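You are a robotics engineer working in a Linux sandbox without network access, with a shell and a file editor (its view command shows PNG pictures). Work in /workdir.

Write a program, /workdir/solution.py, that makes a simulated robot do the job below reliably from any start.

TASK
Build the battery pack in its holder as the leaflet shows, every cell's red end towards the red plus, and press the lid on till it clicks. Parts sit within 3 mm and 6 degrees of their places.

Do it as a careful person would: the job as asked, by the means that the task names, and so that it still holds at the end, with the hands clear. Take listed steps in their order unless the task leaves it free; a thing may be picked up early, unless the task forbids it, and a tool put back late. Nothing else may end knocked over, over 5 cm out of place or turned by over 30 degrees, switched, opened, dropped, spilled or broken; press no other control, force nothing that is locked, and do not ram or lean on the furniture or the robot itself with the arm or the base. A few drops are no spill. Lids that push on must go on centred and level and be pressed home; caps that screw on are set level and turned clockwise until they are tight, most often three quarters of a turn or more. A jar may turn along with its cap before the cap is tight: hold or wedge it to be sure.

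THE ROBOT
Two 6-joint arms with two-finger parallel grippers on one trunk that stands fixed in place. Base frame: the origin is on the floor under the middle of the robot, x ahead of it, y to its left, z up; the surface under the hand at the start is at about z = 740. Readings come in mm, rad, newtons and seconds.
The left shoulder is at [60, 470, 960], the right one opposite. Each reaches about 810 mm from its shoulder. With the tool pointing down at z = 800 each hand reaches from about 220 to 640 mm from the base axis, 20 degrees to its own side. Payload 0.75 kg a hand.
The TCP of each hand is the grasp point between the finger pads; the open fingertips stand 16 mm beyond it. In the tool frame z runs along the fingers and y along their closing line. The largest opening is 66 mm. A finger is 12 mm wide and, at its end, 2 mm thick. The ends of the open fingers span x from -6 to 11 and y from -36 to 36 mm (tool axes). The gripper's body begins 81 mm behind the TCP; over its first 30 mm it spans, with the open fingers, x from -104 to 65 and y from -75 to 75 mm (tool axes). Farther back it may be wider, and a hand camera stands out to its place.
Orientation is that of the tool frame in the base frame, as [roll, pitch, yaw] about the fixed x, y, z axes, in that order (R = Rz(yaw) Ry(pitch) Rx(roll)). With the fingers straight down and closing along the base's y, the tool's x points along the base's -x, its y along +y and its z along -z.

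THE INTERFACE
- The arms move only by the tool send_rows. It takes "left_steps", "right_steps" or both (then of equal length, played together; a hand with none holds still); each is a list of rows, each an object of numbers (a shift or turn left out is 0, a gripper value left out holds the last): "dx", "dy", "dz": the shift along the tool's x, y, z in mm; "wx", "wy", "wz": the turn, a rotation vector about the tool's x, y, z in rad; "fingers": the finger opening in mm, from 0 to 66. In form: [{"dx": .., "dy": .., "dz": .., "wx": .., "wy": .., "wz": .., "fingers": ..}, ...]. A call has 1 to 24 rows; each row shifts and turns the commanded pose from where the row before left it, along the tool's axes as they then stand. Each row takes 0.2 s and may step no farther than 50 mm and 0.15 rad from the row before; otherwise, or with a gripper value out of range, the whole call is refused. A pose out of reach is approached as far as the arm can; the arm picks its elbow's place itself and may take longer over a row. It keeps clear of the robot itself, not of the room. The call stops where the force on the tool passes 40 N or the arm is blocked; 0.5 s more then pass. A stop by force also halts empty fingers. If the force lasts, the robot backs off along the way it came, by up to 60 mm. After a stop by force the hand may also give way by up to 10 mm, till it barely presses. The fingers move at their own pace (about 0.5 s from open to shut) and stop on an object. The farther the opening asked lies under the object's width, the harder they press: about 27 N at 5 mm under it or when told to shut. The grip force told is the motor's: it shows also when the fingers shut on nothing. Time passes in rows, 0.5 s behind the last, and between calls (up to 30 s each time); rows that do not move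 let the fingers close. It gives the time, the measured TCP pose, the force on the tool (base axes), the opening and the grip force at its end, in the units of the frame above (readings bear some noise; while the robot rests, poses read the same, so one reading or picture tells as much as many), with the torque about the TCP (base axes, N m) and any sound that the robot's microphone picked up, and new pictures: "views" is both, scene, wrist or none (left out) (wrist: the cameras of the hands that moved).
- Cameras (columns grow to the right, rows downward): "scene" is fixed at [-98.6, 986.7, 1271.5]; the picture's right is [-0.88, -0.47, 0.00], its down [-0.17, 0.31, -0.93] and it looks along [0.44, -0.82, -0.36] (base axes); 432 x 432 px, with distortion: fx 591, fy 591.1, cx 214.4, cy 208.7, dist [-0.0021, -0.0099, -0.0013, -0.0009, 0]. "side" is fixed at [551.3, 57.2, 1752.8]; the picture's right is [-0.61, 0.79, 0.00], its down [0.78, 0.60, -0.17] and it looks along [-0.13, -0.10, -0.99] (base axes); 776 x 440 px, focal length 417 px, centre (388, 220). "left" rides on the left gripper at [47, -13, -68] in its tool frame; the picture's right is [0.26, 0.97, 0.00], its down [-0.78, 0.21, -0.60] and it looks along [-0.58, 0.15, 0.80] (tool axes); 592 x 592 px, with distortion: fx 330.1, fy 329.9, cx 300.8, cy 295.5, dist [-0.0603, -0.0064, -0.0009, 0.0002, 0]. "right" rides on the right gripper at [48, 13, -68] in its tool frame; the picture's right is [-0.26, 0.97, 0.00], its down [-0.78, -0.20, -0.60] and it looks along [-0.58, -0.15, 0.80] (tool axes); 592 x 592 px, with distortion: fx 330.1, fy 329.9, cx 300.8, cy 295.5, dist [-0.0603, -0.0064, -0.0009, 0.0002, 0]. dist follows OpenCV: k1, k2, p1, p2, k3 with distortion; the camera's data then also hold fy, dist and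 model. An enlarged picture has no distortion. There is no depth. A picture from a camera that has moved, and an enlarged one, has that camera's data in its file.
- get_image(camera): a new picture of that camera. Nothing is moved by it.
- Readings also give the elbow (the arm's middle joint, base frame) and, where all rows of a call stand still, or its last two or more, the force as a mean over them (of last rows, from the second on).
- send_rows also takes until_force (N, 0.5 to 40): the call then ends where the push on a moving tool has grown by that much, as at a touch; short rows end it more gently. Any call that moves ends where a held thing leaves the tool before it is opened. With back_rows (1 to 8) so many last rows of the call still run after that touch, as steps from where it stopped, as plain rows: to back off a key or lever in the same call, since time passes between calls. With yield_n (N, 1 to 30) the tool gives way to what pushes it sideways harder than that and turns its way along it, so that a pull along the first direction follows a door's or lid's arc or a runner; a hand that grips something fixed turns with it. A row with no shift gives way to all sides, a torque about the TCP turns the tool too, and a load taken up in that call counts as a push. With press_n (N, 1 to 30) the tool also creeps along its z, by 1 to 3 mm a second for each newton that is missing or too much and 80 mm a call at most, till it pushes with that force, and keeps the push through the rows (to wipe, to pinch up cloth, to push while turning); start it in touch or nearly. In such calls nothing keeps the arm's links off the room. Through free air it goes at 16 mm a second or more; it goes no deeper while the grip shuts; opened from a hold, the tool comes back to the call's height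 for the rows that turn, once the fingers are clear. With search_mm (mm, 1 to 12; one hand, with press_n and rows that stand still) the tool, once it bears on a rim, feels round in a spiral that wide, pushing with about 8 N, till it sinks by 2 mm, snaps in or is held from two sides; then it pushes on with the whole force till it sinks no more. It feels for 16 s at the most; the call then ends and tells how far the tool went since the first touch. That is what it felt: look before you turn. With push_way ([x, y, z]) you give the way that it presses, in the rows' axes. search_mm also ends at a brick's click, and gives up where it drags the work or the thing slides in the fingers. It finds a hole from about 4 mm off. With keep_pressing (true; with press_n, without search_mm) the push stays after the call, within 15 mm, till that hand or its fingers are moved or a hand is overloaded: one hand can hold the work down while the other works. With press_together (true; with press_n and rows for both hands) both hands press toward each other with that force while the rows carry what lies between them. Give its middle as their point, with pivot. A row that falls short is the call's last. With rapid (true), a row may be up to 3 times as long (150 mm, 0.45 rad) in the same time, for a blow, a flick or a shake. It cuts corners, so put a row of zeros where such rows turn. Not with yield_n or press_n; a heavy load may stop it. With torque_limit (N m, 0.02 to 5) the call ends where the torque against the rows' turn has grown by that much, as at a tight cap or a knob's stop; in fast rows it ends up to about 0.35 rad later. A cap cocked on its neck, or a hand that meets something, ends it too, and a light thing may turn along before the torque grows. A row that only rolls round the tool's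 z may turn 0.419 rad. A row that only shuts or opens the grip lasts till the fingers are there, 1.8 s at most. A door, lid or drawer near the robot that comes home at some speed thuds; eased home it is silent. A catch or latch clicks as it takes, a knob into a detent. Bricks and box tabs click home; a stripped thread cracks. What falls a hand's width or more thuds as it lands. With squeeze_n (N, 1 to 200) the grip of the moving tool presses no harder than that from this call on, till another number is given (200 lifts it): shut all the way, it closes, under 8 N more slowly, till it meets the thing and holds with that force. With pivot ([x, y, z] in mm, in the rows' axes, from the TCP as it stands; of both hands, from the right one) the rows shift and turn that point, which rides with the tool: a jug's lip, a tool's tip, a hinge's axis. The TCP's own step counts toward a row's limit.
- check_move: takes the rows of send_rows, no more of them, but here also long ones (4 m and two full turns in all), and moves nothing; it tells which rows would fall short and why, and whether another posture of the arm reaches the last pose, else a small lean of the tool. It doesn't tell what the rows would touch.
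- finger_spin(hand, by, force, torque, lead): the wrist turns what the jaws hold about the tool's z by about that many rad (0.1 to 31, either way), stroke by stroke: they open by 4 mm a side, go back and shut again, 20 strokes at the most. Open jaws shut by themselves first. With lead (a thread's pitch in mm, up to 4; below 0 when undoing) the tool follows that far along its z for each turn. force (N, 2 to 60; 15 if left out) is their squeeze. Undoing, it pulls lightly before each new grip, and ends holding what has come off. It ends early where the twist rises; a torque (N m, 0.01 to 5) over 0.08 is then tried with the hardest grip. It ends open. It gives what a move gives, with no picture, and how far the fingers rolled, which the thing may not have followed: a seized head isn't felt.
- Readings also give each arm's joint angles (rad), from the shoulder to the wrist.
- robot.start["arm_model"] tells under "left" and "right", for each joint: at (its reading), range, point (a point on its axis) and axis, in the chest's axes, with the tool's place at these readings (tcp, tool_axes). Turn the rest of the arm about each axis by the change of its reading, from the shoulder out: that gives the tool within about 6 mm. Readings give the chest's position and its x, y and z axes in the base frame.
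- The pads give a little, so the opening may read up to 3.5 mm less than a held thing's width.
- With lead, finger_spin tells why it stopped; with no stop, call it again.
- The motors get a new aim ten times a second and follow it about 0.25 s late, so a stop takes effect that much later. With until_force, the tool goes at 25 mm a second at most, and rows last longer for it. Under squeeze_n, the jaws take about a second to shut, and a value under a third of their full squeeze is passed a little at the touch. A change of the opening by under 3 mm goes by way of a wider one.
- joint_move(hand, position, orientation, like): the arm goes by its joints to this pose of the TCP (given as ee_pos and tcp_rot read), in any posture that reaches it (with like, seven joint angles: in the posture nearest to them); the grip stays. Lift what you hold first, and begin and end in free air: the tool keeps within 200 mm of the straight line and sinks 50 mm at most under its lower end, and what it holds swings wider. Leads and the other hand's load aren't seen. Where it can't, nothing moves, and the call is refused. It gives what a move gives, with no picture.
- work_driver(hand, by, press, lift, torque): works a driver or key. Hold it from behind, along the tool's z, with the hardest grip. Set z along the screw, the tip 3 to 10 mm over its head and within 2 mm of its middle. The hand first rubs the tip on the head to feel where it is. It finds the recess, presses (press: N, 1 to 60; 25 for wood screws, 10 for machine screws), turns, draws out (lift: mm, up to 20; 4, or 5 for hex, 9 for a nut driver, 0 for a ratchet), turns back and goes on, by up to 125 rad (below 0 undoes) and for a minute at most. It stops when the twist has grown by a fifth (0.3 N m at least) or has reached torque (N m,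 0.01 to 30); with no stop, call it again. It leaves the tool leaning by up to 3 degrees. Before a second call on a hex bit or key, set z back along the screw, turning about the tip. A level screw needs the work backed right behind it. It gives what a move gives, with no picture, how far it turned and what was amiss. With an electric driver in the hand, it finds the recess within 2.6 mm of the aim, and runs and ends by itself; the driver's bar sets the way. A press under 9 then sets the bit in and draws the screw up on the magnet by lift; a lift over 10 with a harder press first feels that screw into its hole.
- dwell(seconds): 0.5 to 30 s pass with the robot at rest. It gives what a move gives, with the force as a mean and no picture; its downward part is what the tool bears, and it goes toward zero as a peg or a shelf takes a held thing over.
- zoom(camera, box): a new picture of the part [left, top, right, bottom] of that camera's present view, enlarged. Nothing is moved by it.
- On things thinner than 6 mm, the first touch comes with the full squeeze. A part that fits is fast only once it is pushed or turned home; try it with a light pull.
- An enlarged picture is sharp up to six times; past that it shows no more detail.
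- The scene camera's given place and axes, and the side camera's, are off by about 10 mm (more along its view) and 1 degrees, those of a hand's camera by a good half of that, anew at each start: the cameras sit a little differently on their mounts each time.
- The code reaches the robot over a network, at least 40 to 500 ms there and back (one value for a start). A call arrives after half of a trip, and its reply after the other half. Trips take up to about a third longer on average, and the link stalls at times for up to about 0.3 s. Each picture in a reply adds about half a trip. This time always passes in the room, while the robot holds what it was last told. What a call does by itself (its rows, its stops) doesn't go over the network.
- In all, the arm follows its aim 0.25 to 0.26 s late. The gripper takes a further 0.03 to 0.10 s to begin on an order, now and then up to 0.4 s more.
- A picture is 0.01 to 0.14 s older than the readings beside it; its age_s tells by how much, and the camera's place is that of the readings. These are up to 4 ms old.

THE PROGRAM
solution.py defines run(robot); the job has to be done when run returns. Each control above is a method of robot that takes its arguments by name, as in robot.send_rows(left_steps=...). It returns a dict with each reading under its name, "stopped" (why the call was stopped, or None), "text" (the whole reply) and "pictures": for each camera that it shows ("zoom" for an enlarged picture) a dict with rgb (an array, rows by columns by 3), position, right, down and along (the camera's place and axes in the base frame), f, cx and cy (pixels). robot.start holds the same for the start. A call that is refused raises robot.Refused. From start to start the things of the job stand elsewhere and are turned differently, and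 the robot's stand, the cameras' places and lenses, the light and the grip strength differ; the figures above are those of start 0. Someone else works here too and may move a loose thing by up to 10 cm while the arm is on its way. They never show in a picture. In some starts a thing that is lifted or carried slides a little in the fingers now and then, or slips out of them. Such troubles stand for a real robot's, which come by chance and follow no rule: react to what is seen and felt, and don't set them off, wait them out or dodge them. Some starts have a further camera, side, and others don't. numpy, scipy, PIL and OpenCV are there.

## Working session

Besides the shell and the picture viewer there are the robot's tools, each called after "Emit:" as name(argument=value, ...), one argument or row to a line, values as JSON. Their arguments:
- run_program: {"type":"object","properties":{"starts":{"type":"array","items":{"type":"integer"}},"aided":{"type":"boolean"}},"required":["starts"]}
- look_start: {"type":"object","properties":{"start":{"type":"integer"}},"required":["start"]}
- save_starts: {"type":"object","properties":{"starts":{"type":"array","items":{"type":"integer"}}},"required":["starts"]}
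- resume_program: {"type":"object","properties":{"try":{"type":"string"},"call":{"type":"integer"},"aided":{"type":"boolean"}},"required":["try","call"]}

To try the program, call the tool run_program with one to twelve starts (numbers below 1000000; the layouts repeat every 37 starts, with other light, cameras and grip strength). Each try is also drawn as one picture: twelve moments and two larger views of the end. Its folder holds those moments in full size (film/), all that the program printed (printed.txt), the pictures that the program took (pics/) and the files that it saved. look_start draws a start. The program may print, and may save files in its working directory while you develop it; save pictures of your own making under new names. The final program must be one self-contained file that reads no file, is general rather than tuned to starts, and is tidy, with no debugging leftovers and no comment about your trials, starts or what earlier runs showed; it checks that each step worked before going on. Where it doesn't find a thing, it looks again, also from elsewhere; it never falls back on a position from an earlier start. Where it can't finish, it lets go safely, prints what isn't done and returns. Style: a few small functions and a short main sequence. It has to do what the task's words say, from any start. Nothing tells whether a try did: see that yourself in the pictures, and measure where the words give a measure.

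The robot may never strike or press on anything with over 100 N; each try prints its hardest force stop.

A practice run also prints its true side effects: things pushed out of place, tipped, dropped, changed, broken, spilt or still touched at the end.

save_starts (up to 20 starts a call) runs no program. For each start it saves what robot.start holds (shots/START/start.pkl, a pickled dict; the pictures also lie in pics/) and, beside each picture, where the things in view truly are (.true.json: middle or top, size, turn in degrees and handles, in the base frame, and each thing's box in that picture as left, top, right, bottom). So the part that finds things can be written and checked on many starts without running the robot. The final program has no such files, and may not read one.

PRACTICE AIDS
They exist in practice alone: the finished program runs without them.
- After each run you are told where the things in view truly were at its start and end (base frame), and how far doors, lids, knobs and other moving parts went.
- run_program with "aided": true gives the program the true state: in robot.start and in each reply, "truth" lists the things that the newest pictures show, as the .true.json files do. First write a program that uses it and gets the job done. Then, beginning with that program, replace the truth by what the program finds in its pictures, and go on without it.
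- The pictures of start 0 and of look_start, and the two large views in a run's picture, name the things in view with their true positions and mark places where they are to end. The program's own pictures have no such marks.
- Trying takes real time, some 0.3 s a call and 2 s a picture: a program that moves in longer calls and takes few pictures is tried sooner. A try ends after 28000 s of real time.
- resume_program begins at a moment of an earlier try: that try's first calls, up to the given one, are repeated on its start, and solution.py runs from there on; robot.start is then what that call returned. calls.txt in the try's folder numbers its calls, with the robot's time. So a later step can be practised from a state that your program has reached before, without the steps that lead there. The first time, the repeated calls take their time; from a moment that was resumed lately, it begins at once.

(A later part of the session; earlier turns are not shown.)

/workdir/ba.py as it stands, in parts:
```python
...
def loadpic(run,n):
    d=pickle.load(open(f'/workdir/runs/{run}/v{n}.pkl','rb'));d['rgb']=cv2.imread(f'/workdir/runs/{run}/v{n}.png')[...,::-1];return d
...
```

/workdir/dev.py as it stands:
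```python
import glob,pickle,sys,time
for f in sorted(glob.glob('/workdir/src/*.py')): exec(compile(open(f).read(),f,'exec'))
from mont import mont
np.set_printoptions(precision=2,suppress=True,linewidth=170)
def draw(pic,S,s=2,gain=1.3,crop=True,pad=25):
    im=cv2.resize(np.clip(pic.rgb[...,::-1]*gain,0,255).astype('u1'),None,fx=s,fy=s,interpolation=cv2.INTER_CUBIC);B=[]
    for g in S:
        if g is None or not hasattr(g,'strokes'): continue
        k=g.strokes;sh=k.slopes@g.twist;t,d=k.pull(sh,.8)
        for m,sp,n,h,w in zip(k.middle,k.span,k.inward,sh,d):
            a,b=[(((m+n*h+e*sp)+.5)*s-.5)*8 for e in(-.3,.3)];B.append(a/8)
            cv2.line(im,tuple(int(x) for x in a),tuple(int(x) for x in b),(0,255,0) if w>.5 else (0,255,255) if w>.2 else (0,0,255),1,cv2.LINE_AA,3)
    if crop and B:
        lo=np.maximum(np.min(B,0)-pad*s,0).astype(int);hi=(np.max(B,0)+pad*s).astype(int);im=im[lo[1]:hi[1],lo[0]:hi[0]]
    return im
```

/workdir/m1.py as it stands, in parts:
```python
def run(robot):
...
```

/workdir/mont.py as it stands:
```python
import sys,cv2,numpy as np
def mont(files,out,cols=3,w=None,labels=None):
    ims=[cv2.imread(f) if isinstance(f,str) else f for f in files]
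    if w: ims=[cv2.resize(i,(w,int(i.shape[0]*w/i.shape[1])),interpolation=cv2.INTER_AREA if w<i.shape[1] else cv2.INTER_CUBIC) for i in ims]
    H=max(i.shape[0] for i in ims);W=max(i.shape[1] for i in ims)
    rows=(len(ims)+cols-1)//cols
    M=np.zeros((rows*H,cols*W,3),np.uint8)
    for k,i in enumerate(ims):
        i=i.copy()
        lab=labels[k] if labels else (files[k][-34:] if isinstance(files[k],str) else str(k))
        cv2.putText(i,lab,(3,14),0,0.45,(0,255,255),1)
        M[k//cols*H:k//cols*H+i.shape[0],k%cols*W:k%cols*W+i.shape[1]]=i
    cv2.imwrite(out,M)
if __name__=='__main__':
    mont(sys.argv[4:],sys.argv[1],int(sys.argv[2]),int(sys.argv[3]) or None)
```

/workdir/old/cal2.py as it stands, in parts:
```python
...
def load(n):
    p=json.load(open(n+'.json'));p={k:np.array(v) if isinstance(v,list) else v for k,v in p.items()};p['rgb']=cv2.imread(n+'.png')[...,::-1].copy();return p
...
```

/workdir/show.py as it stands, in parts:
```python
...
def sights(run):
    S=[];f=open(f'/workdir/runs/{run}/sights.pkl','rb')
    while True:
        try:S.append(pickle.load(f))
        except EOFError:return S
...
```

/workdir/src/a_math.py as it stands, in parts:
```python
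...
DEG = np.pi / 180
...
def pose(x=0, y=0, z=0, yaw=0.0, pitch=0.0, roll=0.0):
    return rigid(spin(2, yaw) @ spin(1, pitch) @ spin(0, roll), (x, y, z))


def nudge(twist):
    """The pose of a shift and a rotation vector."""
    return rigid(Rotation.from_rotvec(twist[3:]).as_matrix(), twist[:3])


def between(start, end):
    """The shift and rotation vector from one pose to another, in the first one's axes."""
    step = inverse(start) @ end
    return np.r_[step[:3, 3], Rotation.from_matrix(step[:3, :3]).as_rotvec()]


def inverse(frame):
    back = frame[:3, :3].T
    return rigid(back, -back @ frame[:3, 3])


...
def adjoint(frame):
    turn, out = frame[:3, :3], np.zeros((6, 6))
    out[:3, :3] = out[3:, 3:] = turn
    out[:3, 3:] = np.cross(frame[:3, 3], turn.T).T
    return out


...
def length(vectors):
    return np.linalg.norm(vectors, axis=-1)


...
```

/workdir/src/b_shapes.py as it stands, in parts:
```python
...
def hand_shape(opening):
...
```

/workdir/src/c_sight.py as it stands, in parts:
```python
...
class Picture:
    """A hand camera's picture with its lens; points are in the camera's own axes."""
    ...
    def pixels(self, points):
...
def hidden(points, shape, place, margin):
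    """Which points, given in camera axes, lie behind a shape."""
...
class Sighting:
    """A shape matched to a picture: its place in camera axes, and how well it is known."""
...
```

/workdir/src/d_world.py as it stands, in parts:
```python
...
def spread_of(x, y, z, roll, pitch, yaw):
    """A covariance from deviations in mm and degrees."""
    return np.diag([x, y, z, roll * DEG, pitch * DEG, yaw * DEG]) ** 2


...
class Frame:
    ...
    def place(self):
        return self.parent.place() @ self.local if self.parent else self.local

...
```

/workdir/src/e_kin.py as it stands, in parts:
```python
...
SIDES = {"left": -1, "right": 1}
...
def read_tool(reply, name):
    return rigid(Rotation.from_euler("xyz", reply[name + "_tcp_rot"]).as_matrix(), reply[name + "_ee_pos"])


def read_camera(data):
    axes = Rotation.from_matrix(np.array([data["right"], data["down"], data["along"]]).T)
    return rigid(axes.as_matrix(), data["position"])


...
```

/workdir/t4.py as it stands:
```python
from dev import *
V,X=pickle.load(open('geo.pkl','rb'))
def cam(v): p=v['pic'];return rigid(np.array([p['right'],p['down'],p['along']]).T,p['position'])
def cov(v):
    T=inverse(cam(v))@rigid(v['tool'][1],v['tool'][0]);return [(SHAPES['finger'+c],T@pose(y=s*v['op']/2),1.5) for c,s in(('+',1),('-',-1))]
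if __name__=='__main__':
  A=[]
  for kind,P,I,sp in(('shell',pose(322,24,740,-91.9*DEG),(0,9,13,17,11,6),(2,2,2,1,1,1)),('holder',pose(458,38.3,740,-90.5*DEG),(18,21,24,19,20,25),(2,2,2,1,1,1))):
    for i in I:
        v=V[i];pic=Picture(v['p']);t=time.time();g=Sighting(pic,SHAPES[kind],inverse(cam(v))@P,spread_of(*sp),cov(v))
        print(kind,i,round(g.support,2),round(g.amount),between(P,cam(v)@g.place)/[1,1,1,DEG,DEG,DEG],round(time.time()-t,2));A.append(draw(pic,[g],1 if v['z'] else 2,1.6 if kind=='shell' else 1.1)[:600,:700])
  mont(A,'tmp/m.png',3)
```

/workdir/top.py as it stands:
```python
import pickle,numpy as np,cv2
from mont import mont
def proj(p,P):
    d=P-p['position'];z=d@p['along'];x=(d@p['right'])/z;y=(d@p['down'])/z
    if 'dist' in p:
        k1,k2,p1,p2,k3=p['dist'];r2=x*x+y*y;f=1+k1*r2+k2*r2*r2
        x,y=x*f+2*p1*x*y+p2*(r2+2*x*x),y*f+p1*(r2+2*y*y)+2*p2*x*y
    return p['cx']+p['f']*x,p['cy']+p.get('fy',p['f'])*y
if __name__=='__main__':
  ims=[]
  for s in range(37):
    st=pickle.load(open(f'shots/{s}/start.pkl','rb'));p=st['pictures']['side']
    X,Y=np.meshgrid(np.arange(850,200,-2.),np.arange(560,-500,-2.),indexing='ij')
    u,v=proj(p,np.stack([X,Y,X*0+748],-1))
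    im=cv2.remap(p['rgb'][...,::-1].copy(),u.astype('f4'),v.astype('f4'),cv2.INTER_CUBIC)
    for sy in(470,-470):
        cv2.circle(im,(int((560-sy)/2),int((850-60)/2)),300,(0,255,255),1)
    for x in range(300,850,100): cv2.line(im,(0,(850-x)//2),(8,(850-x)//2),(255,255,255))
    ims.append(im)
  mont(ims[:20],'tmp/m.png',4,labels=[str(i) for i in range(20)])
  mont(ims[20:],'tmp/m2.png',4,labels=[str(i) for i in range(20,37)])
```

View /workdir/tmp/m.png

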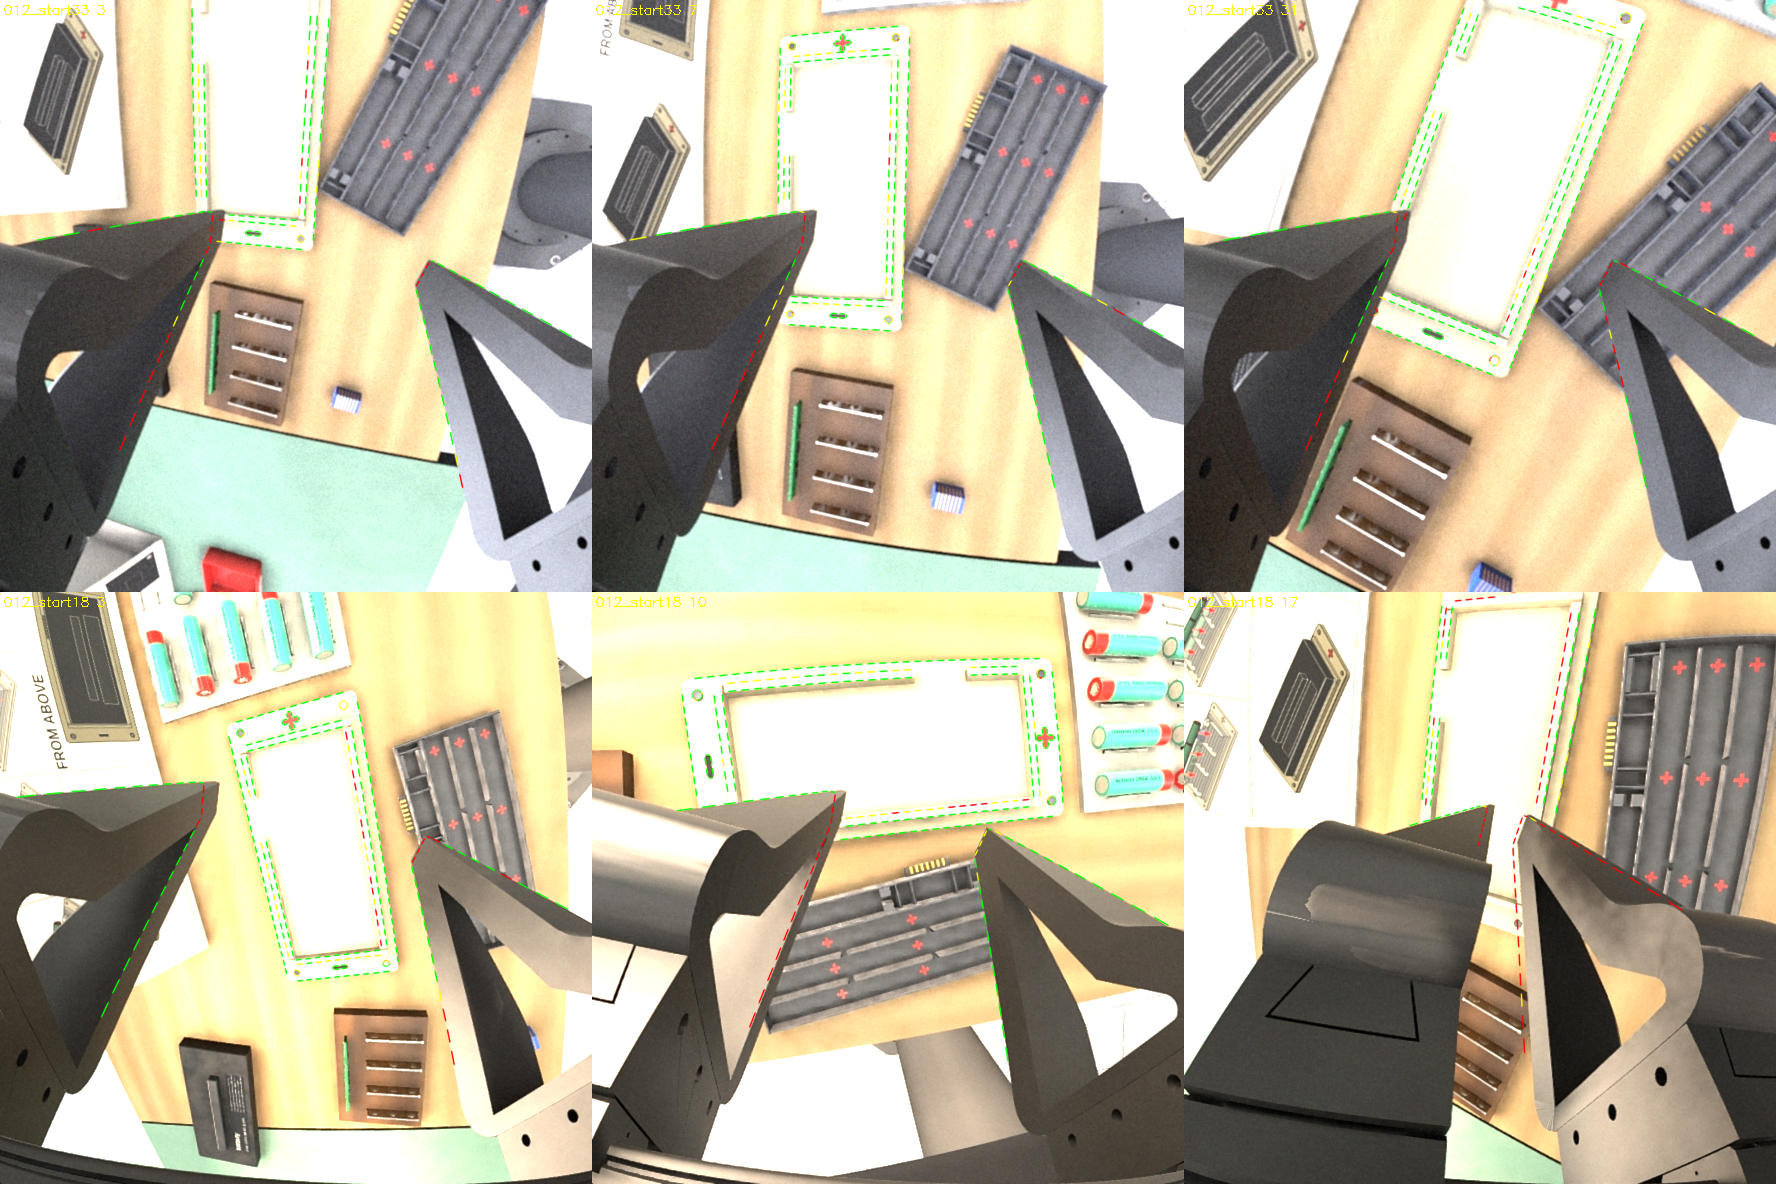

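```bash
cd /workdir && sed -i "s/return \[(SHAPES\['finger'+c\].*/return [(hand_shape(round(v['op'],1)),T,1.5)]/" t4.py && sed -i 's/^for f in sorted(glob.glob/log=log_move=log_view=log_sight=lambda *a:None\nfor f in sorted(glob.glob/' dev.py && python t4.py; cat geo.py | head -60
```

```text
shell 0 0.7 401 [ 0.07  0.83 -0.53 -0.17 -0.02  0.04] 0.19
shell 9 0.68 418 [ 0.12  0.65 -0.48  0.34 -0.18  0.08] 0.14
shell 13 0.63 311 [ 0.33  0.81  0.06 -0.07  0.26 -0.01] 0.13
shell 17 0.68 350 [ 0.05  0.92 -0.45 -0.   -0.24 -0.21] 0.15
shell 11 0.79 165 [ 0.47  0.45 -0.21  0.1  -0.19  0.07] 0.09
shell 6 0.76 187 [-0.01  0.43  0.66 -0.18 -0.08 -0.01] 0.1
holder 18 0.75 228 [ 0.81  1.58  2.03  0.31 -0.16 -0.07] 0.12
holder 21 0.68 240 [ 0.6   0.99  1.87  0.14 -0.01  0.06] 0.08
holder 24 0.73 151 [0.84 1.   1.9  0.24 0.09 0.08] 0.05
holder 19 0.69 98 [1.27 1.29 2.82 0.51 0.2  0.  ] 0.05
holder 20 0.71 116 [ 1.1   1.39  2.63  0.41 -0.38 -0.1 ] 0.06
holder 25 0.69 111 [ 0.89  1.15  1.98  0.22 -0.06  0.17] 0.06
from cal1 import *
from top import proj
from mont import mont
st,L=pickle.load(open('runs/011_start21/log.pkl','rb'))
V=[]
for i,l in enumerate(L):
    h=l['h'];p=l['r']['pictures'].get('zoom' if 'zoom' in l else h)
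    if p is None: continue
    if 'zoom' not in l: last=l['r'];c0=campose(p)
    T=np.eye(4);T[:3,3],T[:3,:3]=rpose(last,h)
    if 'zoom' in l:
        c1=campose(p);dR=c1[1]@c0[1].T;T[:3,3]=c1[0]+dR@(T[:3,3]-c0[0]);T[:3,:3]=dR@T[:3,:3]
    V.append(dict(i=len(V),h=h,p=p,q=ik(h,T[:3,3],T[:3,:3]),z='zoom' in l,op=last[h+'_opening']))
M={}
for h in SG:
    p,R=rpose(st,h);c,C=campose(st['pictures'][h]);M[h]=(R.T@(c-p),R.T@C)
G=np.array([[u,v,0] for v in(-22.28,0,22.28) for u in(-69.3,0,69.3)],float)
def cam(v,x):
    h=v['h'];y=x[3:15] if h=='left' else x[15:27];p,R=fk(h,v['q']+y[:6]/1000)
    return p+R@(M[h][0]+y[6:9]),R@vr(y[9:12]/1000)@M[h][1]
def pic(v,x):
    c,C=cam(v,x);return {**v['p'],'position':c,'right':C[:,0],'down':C[:,1],'along':C[:,2]}
if __name__=='__main__':
  for v in V:
    if v['z']: continue
    uv=pluses(v['p'])
    if len(uv)<9: continue
    x=undist(v['p'],uv);c,R=campose(v['p']);d=np.c_[x,np.ones(len(x))]@R.T;P=c+d*((742-c[2])/d[:,2])[:,None]
    Q=(P-[322,24,740])@rz(np.radians(-91));k=(abs(Q[:,0])<140)&(abs(Q[:,1])<75)
    if k.sum()!=9: continue
    Q=Q[k];o=np.argsort(Q[:,0]).reshape(3,3);o=np.array([r[np.argsort(Q[r,1])] for r in o]).T.ravel();v['uv']=uv[k][o]
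  U=[v for v in V if 'uv' in v];print([v['i'] for v in U])
  def res(x):
    W=(G+[x[0],x[1],0])@rz(np.radians(-91+x[2])).T+[322,24,742.6]
    return np.r_[np.concatenate([(np.array(proj(pic(v,x),W)).T-v['uv']).ravel() for v in U]),(x[0]-24)/2,(x[1]+13)/2,x[2]/.3,x[3:9]/40,x[15:21]/40,x[9:12]/5,x[21:24]/5,x[12:15]/10,x[24:]/10]
  f=least_squares(res,np.zeros(27));print(f.x,f.fun[:-27].std())
  for v in V:
    v['pic']=pic(v,f.x)
    if 'uv' in v:
        ok,r,t=cv2.solvePnP(G,undist(v['p'],v['uv']),np.eye(3),None);R=vr(r.ravel()).T;c=-R@t.ravel();pn=(c,R,cam(v,f.x));v['pnp']=(c,R)
    elif v['z'] and pn is not None:
        c,C=cam(v,f.x);v['pnp']=(pn[0]+pn[1]@pn[2][1].T@(c-pn[2][0]),pn[1]@pn[2][1].T@C)
    else: pn=None
    p,R=fk(v['h'],v['q']+(f.x[3:9] if v['h']=='left' else f.x[15:21])/1000);v['tool']=(p,R)
  pickle.dump((V,f.x),open('geo.pkl','wb'))
```

```bash
cd /workdir && cat > t8.py <<'E'
from dev import *
A=[];R=[]
SP=spread_of(4,4,4,.6,.6,.6)
for k in range(0,37):
  st=pickle.load(open(f'shots/{k}/start.pkl','rb'))
  for arm in SIDES:
    M=inverse(read_tool(st,arm))@read_camera(st['pictures'][arm]);pic=Picture(st['pictures'][arm]);sh=hand_shape(round(st[arm+'_opening'],1))
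    t=time.time();G=[]
    small=adjoint(M)@spread_of(2,2,2.5,.6,.6,.6)@adjoint(M).T
    for d in itertools.product((-8,-4,0,4,8),(-8,-4,0,4,8),(-4,4)):
        G.append(Sighting(pic,sh,inverse(M@pose(*d)),small,[]))
    G.sort(key=lambda g:-g.support);P=[between(M,inverse(g.place@nudge(g.twist)))/[1,1,1,DEG,DEG,DEG] for g in G]
    same=[length(p[:3]-P[0][:3])<1.5 for p in P];sec=[g.support for g,s in zip(G,same) if not s][0]
    print(k,arm,'%.2f second %.2f hits %d'%(G[0].support,sec,sum(same)),P[0],'%.1fs'%(time.time()-t));R.append(P[0])
print(np.std(R,0),np.abs(R).max(0))
E
python t8.py
```

```text
0 left 0.96 second 0.81 hits 12 [-0.75 -5.41 -6.03  0.5  -0.18 -0.03] 1.4s
0 right 0.96 second 0.71 hits 13 [-3.65  2.46  1.83  0.1  -0.09 -0.21] 1.3s
1 left 0.89 second 0.81 hits 8 [-5.79 -0.79 -8.55 -0.36  0.22  0.09] 1.3s
1 right 0.95 second 0.74 hits 10 [ 6.1  -7.35 -0.9  -0.67  0.21  0.01] 1.4s
2 left 0.95 second 0.84 hits 6 [ -1.78   1.48 -11.08  -0.25   0.34   0.57] 1.4s
2 right 0.92 second 0.77 hits 15 [-1.78  2.41 -5.06  0.26  0.11  0.41] 1.2s
3 left 0.77 second 0.76 hits 9 [-6.37 -7.29 -4.07 -0.19 -0.14 -0.41] 1.3s
3 right 0.91 second 0.74 hits 16 [-1.7  -3.65 -1.82 -0.34 -0.18  0.15] 1.4s
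4 left 0.89 second 0.75 hits 15 [-0.12 -2.29 -2.69 -0.04 -0.84 -0.42] 1.4s
4 right 0.85 second 0.69 hits 11 [-1.23  5.59  1.41 -0.48 -0.26  0.08] 1.2s
5 left 0.86 second 0.78 hits 4 [  4.56  10.32 -10.26  -0.21   0.16  -0.16] 1.2s
5 right 0.91 second 0.78 hits 8 [-2.41  3.44 -9.21  0.48  0.53 -0.37] 1.2s
6 left 0.91 second 0.80 hits 16 [ 1.84 -1.25 -0.51 -0.6   0.37  0.25] 1.3s
6 right 0.87 second 0.70 hits 10 [-6.17 -3.72  1.57  0.09 -0.23 -0.12] 1.2s
7 left 0.91 second 0.87 hits 4 [ -6.34   4.58 -13.45  -0.2   -0.04  -0.24] 1.3s
7 right 0.92 second 0.68 hits 7 [ 0.2  -0.23  7.84  0.08 -0.17 -0.11] 1.1s
8 left 0.96 second 0.68 hits 14 [-1.47 -5.39  3.18  0.57  0.45 -0.08] 1.4s
8 right 0.92 second 0.78 hits 15 [-2.75  2.57 -1.47 -0.74  0.61  0.45] 1.2s
9 left 0.96 second 0.81 hits 1 [  3.49  -0.65 -15.34  -0.1    0.12  -0.37] 1.2s
9 right 0.95 second 0.69 hits 12 [-3.52 -4.4   4.83 -0.38 -0.13  0.47] 1.1s
10 left 0.94 second 0.81 hits 13 [ 0.8   5.72  0.5   0.27 -0.52  0.09] 1.1s
10 right 0.96 second 0.76 hits 11 [-4.68 -5.6   1.87  0.5   0.2  -0.5 ] 1.1s
11 left 0.96 second 0.68 hits 7 [ 7.49 -0.16  7.33 -0.43  0.75  0.26] 1.1s
11 right 0.86 second 0.68 hits 16 [-2.2  -1.86  2.32 -0.52  0.31  0.24] 1.1s
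12 left 0.93 second 0.66 hits 10 [ 6.9   0.56  1.58 -0.36  0.23 -0.07] 1.1s
12 right 0.84 second 0.83 hits 9 [-1.57 -2.04 -7.18 -0.38  0.12 -0.06] 1.1s
13 left 0.92 second 0.84 hits 3 [  0.94   0.04 -12.54   0.16  -0.43  -0.11] 1.1s
13 right 0.97 second 0.83 hits 15 [ 4.4  -0.55 -3.06 -0.23 -0.12 -0.2 ] 1.1s
14 left 0.84 second 0.63 hits 8 [-1.19  0.91  7.53  0.25 -0.3  -0.1 ] 1.2s
14 right 0.75 second 0.65 hits 10 [-2.39 -5.01  3.71 -0.19  0.38 -0.41] 1.4s
15 left 0.83 second 0.64 hits 12 [ 6.86  2.44  0.55 -0.14  0.12  0.14] 1.4s
15 right 0.89 second 0.70 hits 10 [ 2.56  4.95  5.3   0.4  -0.52 -0.04] 1.6s
16 left 0.90 second 0.65 hits 8 [ 4.99  5.22  3.59 -0.53  0.99  0.83] 1.3s
16 right 0.91 second 0.70 hits 7 [ 0.    0.73  6.73 -0.64 -0.07  0.79] 1.2s
17 left 0.96 second 0.64 hits 9 [-3.92  7.41  2.57 -0.39  0.18  0.38] 1.2s
17 right 0.86 second 0.72 hits 14 [-7.18 -4.04 -2.18 -0.04  0.37 -0.02] 1.2s
18 left 0.91 second 0.82 hits 6 [-4.44  7.27 -9.64 -0.25 -0.29 -0.24] 1.1s
18 right 0.93 second 0.74 hits 16 [-4.49 -2.08 -2.58  0.12 -0.22 -0.06] 1.1s
19 left 0.97 second 0.85 hits 16 [ 1.1   0.03 -2.87 -0.32  0.53  0.34] 1.1s
19 right 0.93 second 0.82 hits 12 [-2.94  3.08 -3.12  0.09  0.33 -0.24] 1.2s
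20 left 0.96 second 0.65 hits 6 [ 0.78 -2.4   8.81  0.77  0.31  0.42] 1.2s
20 right 0.93 second 0.71 hits 11 [-3.26 -4.27  4.93  0.1  -0.09  0.2 ] 1.4s
21 left 0.97 second 0.83 hits 6 [  0.12  -2.67 -12.37  -0.13  -0.06  -0.28] 0.9s
21 right 0.96 second 0.68 hits 6 [ 6.46  0.77  8.46 -0.52  0.67 -0.28] 1.2s
22 left 0.93 second 0.83 hits 7 [ 2.22  5.21 -9.51  0.13  0.62  0.76] 1.0s
22 right 0.97 second 0.68 hits 17 [-1.1  -1.5   1.62  0.09  0.49  0.54] 1.0s
23 left 0.96 second 0.70 hits 10 [-0.21 -1.74  5.67  0.31  0.39 -0.28] 1.3s
23 right 0.97 second 0.84 hits 11 [ 1.46 -0.19 -5.52 -0.22  0.53 -0.42] 1.3s
24 left 0.94 second 0.66 hits 16 [ 5.36  0.55 -0.03  0.1   0.13  0.55] 1.3s
24 right 0.93 second 0.84 hits 13 [-0.82 -5.68 -3.61  0.36 -0.71  0.59] 1.1s
25 left 0.96 second 0.81 hits 16 [ 1.58 -1.09  1.03  0.45 -0.42 -0.36] 1.3s
25 right 0.92 second 0.82 hits 6 [ -1.35   1.85 -11.66  -0.15  -0.02   0.67] 1.3s
26 left 0.92 second 0.66 hits 13 [ 3.38 -0.86  4.18  0.32  0.37 -0.22] 1.2s
26 right 0.90 second 0.81 hits 17 [-3.77  3.96 -2.67 -0.22  0.09  0.19] 1.3s
27 left 0.95 second 0.84 hits 9 [ 4.23  0.14 -8.18 -0.42  0.17  0.08] 1.1s
27 right 0.94 second 0.81 hits 12 [ 6.18  0.93 -5.   -0.07  0.18 -0.26] 1.2s
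28 left 0.95 second 0.84 hits 12 [-6.38  3.17  0.08  0.1  -0.1   0.44] 1.1s
28 right 0.94 second 0.71 hits 14 [-1.67  1.91  2.12  0.77 -0.47  0.54] 1.1s
29 left 0.96 second 0.83 hits 9 [-0.58  0.79 -6.63  0.07  0.11 -0.82] 1.1s
29 right 0.90 second 0.65 hits 1 [ 6.91 -0.41 12.3  -0.48 -0.06 -0.16] 1.1s
30 left 0.95 second 0.68 hits 11 [ 3.8   4.37  4.34 -0.54  0.3   0.11] 1.1s
30 right 0.96 second 0.84 hits 14 [ 2.53 -0.07 -4.06  0.17 -0.18  0.76] 1.1s
31 left 0.93 second 0.81 hits 8 [-0.54  5.45 -9.35 -0.22 -0.18 -0.23] 1.1s
31 right 0.85 second 0.68 hits 15 [-0.81 -1.88  1.55 -0.28  0.12  0.07] 1.1s
32 left 0.96 second 0.76 hits 9 [-1.81  6.26  2.92 -0.29 -0.02  0.66] 1.1s
32 right 0.93 second 0.82 hits 13 [ 6.12  1.5  -2.42  0.2   0.14  0.28] 1.1s
33 left 0.87 second 0.85 hits 2 [-9.39  1.34 -9.87  0.18  0.58  0.49] 1.2s
33 right 0.89 second 0.82 hits 4 [  2.78  -2.85 -13.42  -0.1   -0.13  -0.  ] 1.1s
34 left 0.79 second 0.65 hits 1 [ 0.02 -2.41 11.96 -0.01 -0.21 -0.66] 1.6s
34 right 0.82 second 0.69 hits 15 [-0.16 -3.43 -0.24 -0.29  0.08  0.21] 1.1s
35 left 0.95 second 0.80 hits 13 [ 0.66  0.33  0.8  -0.22  0.51  0.05] 1.1s
35 right 0.93 second 0.82 hits 5 [  0.51  -2.74 -11.61  -0.23  -0.03   0.44] 1.1s
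36 left 0.94 second 0.79 hits 13 [-2.61  1.54  1.07 -0.09  0.5  -0.34] 1.1s
36 right 0.93 second 0.70 hits 16 [-4.08 -4.61  1.66 -0.01 -0.48 -0.15] 1.2s
[3.83 3.66 6.41 0.34 0.35 0.37] [ 9.39 10.32 15.34  0.77  0.99  0.83]
```

```bash
cd /workdir && cat > t9.py <<'E'
from ba import *
A=[]
for run,arm,ns,d in(('012_start18','left',(17,7),[-4.44,7.27,-9.64,-0.25,-0.29,-0.24]),('012_start0','left',(19,7),[-0.86,-5.37,-6.13,0.53,-0.1,-0.02]),('012_start6','left',(18,),[1.84,-1.25,-0.51,-0.6,0.37,0.25]),('012_start33','left',(23,),[-9.39,1.34,-9.87,0.18,0.58,0.49])):
    st=pickle.load(open(f'shots/{run.split("start")[1]}/start.pkl','rb'));M=inverse(read_tool(st,arm))@read_camera(st['pictures'][arm])@nudge(np.array(d)*[1,1,1,DEG,DEG,DEG])
    for n in ns:
        g=[g for g in sights(run) if g['n']==n][0];d0=loadpic(run,n);pic=Picture(d0);im=np.clip(d0['rgb'][...,::-1]*1.5,0,255).astype('u1').copy()
        x,y=np.meshgrid(np.linspace(-1.1,1.1,300),np.linspace(-1.1,1.1,300));P=np.stack([x,y,1+0*x],-1)*300
        h=hidden(P.reshape(-1,3),hand_shape(round(g['opening'],1)),inverse(M),0).reshape(x.shape).astype('u1');e=cv2.morphologyEx(h,cv2.MORPH_GRADIENT,np.ones((2,2)))>0
        for p in pic.pixels(P[e]): cv2.circle(im,(int(p[0]),int(p[1])),1,(0,255,0),-1)
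        A.append(im)
mont(A,'tmp/m.png',3,480)
E
python t9.py
```

```text
(no output)
```

View /workdir/tmp/m.png

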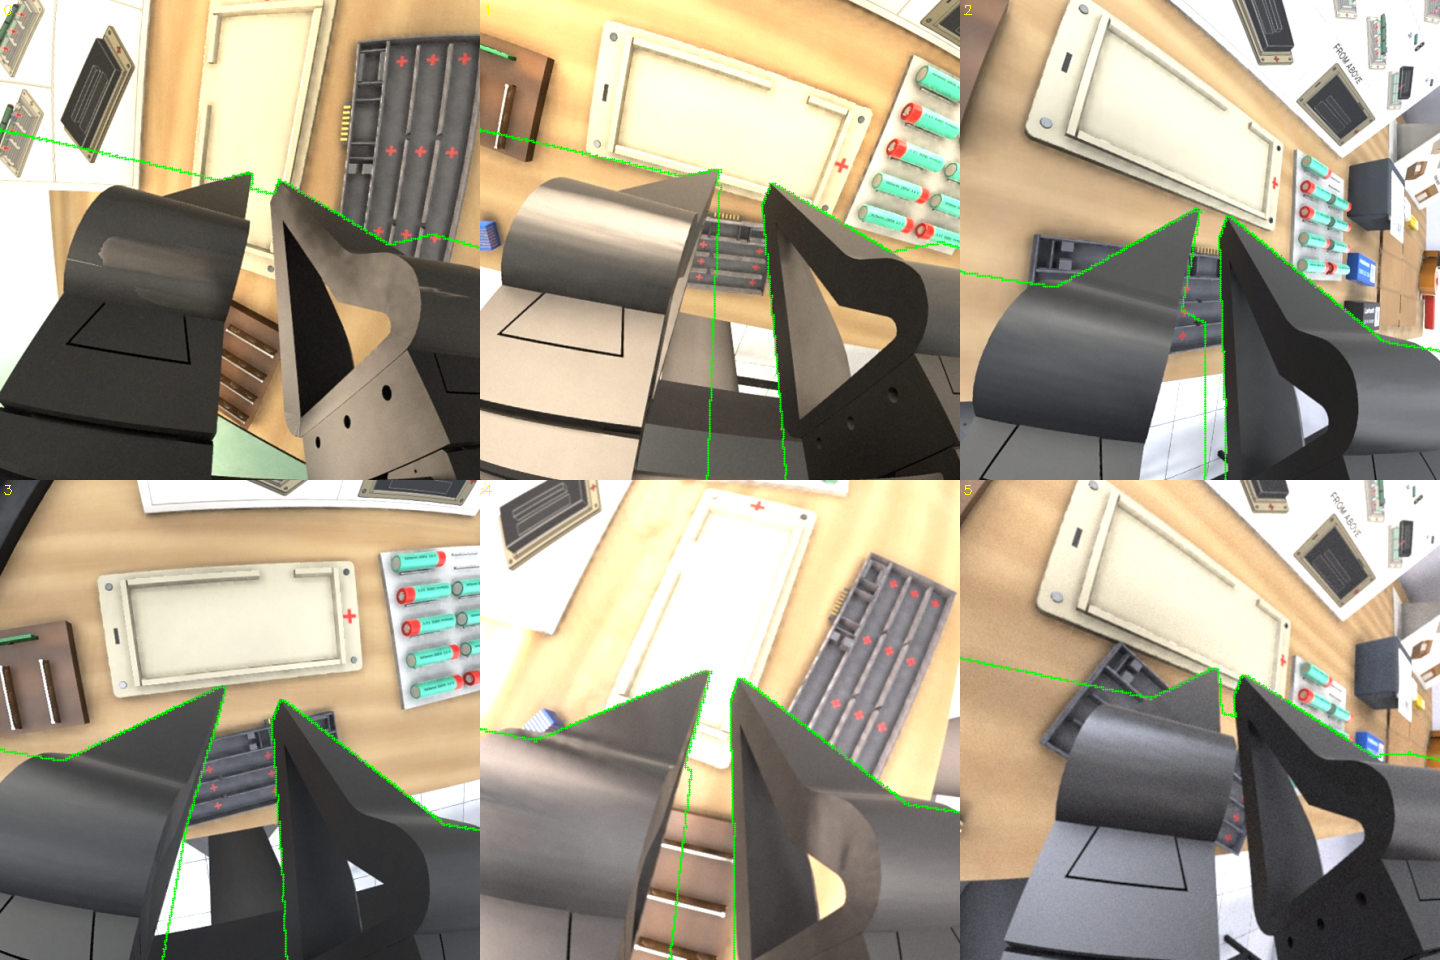

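```bash
cd /workdir && cat > t10.py <<'E'
from ba import *
st=pickle.load(open('shots/0/start.pkl','rb'));p=st['pictures']['left'];M0=inverse(read_tool(st,'left'))@read_camera(p)
K=np.array([[p['f'],0,p['cx']],[0,p['fy'],p['cy']],[0,0,1]])
D={18:[-4.44,7.27,-9.64,-0.25,-0.29,-0.24],0:[-0.86,-5.37,-6.13,0.53,-0.1,-0.02],6:[1.84,-1.25,-0.51,-0.6,0.37,0.25],33:[-9.39,1.34,-9.87,0.18,0.58,0.49]}
for k,op,pts in((18,10,[(105,185),(170,200),(248,220)]),(18,20,[(75,178),(220,208)]),(0,10,[(100,290),(220,311)]),(6,10,[(60,260),(200,288)]),(33,10,[(130,226),(273,257)])):
    M=M0@nudge(np.array(D[k])*[1,1,1,DEG,DEG,DEG])
    for x in cv2.undistortPoints(np.array(pts,float)[:,None]*592/480,K,p['dist'])[:,0]:
        r=M[:3,:3]@[*x,1];c=M[:3,3]
        print(k,'eye',c,[ (c+r*(z-c[2])/r[2]-[0,-op/2,0])[:2].round(1).tolist() for z in(-56,-52,-48,-44)])
E
python t10.py
```

```text
18 eye [ 47.05 -17.23 -79.09] [[33.1, -22.4], [30.7, -24.2], [28.2, -25.9], [25.8, -27.7]]
18 eye [ 47.05 -17.23 -79.09] [[33.0, -16.1], [30.6, -16.8], [28.2, -17.5], [25.8, -18.2]]
18 eye [ 47.05 -17.23 -79.09] [[32.8, -8.1], [30.3, -7.4], [27.8, -6.7], [25.4, -6.0]]
18 eye [ 47.05 -17.23 -79.09] [[33.1, -20.2], [30.7, -22.5], [28.3, -24.8], [25.9, -27.0]]
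18 eye [ 47.05 -17.23 -79.09] [[33.4, -6.2], [31.1, -6.0], [28.7, -5.9], [26.3, -5.7]]
0 eye [ 55.74 -15.83 -68.73] [[39.9, -17.1], [35.0, -19.1], [30.0, -21.0], [25.0, -23.0]]
0 eye [ 55.74 -15.83 -68.73] [[40.0, -8.5], [35.1, -7.8], [30.1, -7.0], [25.2, -6.3]]
6 eye [ 50.   -11.51 -66.68] [[38.3, -13.7], [33.9, -16.4], [29.5, -19.1], [25.1, -21.8]]
6 eye [ 50.   -11.51 -66.68] [[38.1, -5.9], [33.6, -5.7], [29.2, -5.4], [24.7, -5.2]]
33 eye [ 50.51 -23.27 -75.73] [[35.4, -24.5], [32.4, -25.7], [29.3, -27.0], [26.3, -28.2]]
33 eye [ 50.51 -23.27 -75.73] [[35.1, -11.0], [32.0, -9.5], [28.9, -8.1], [25.8, -6.6]]
```

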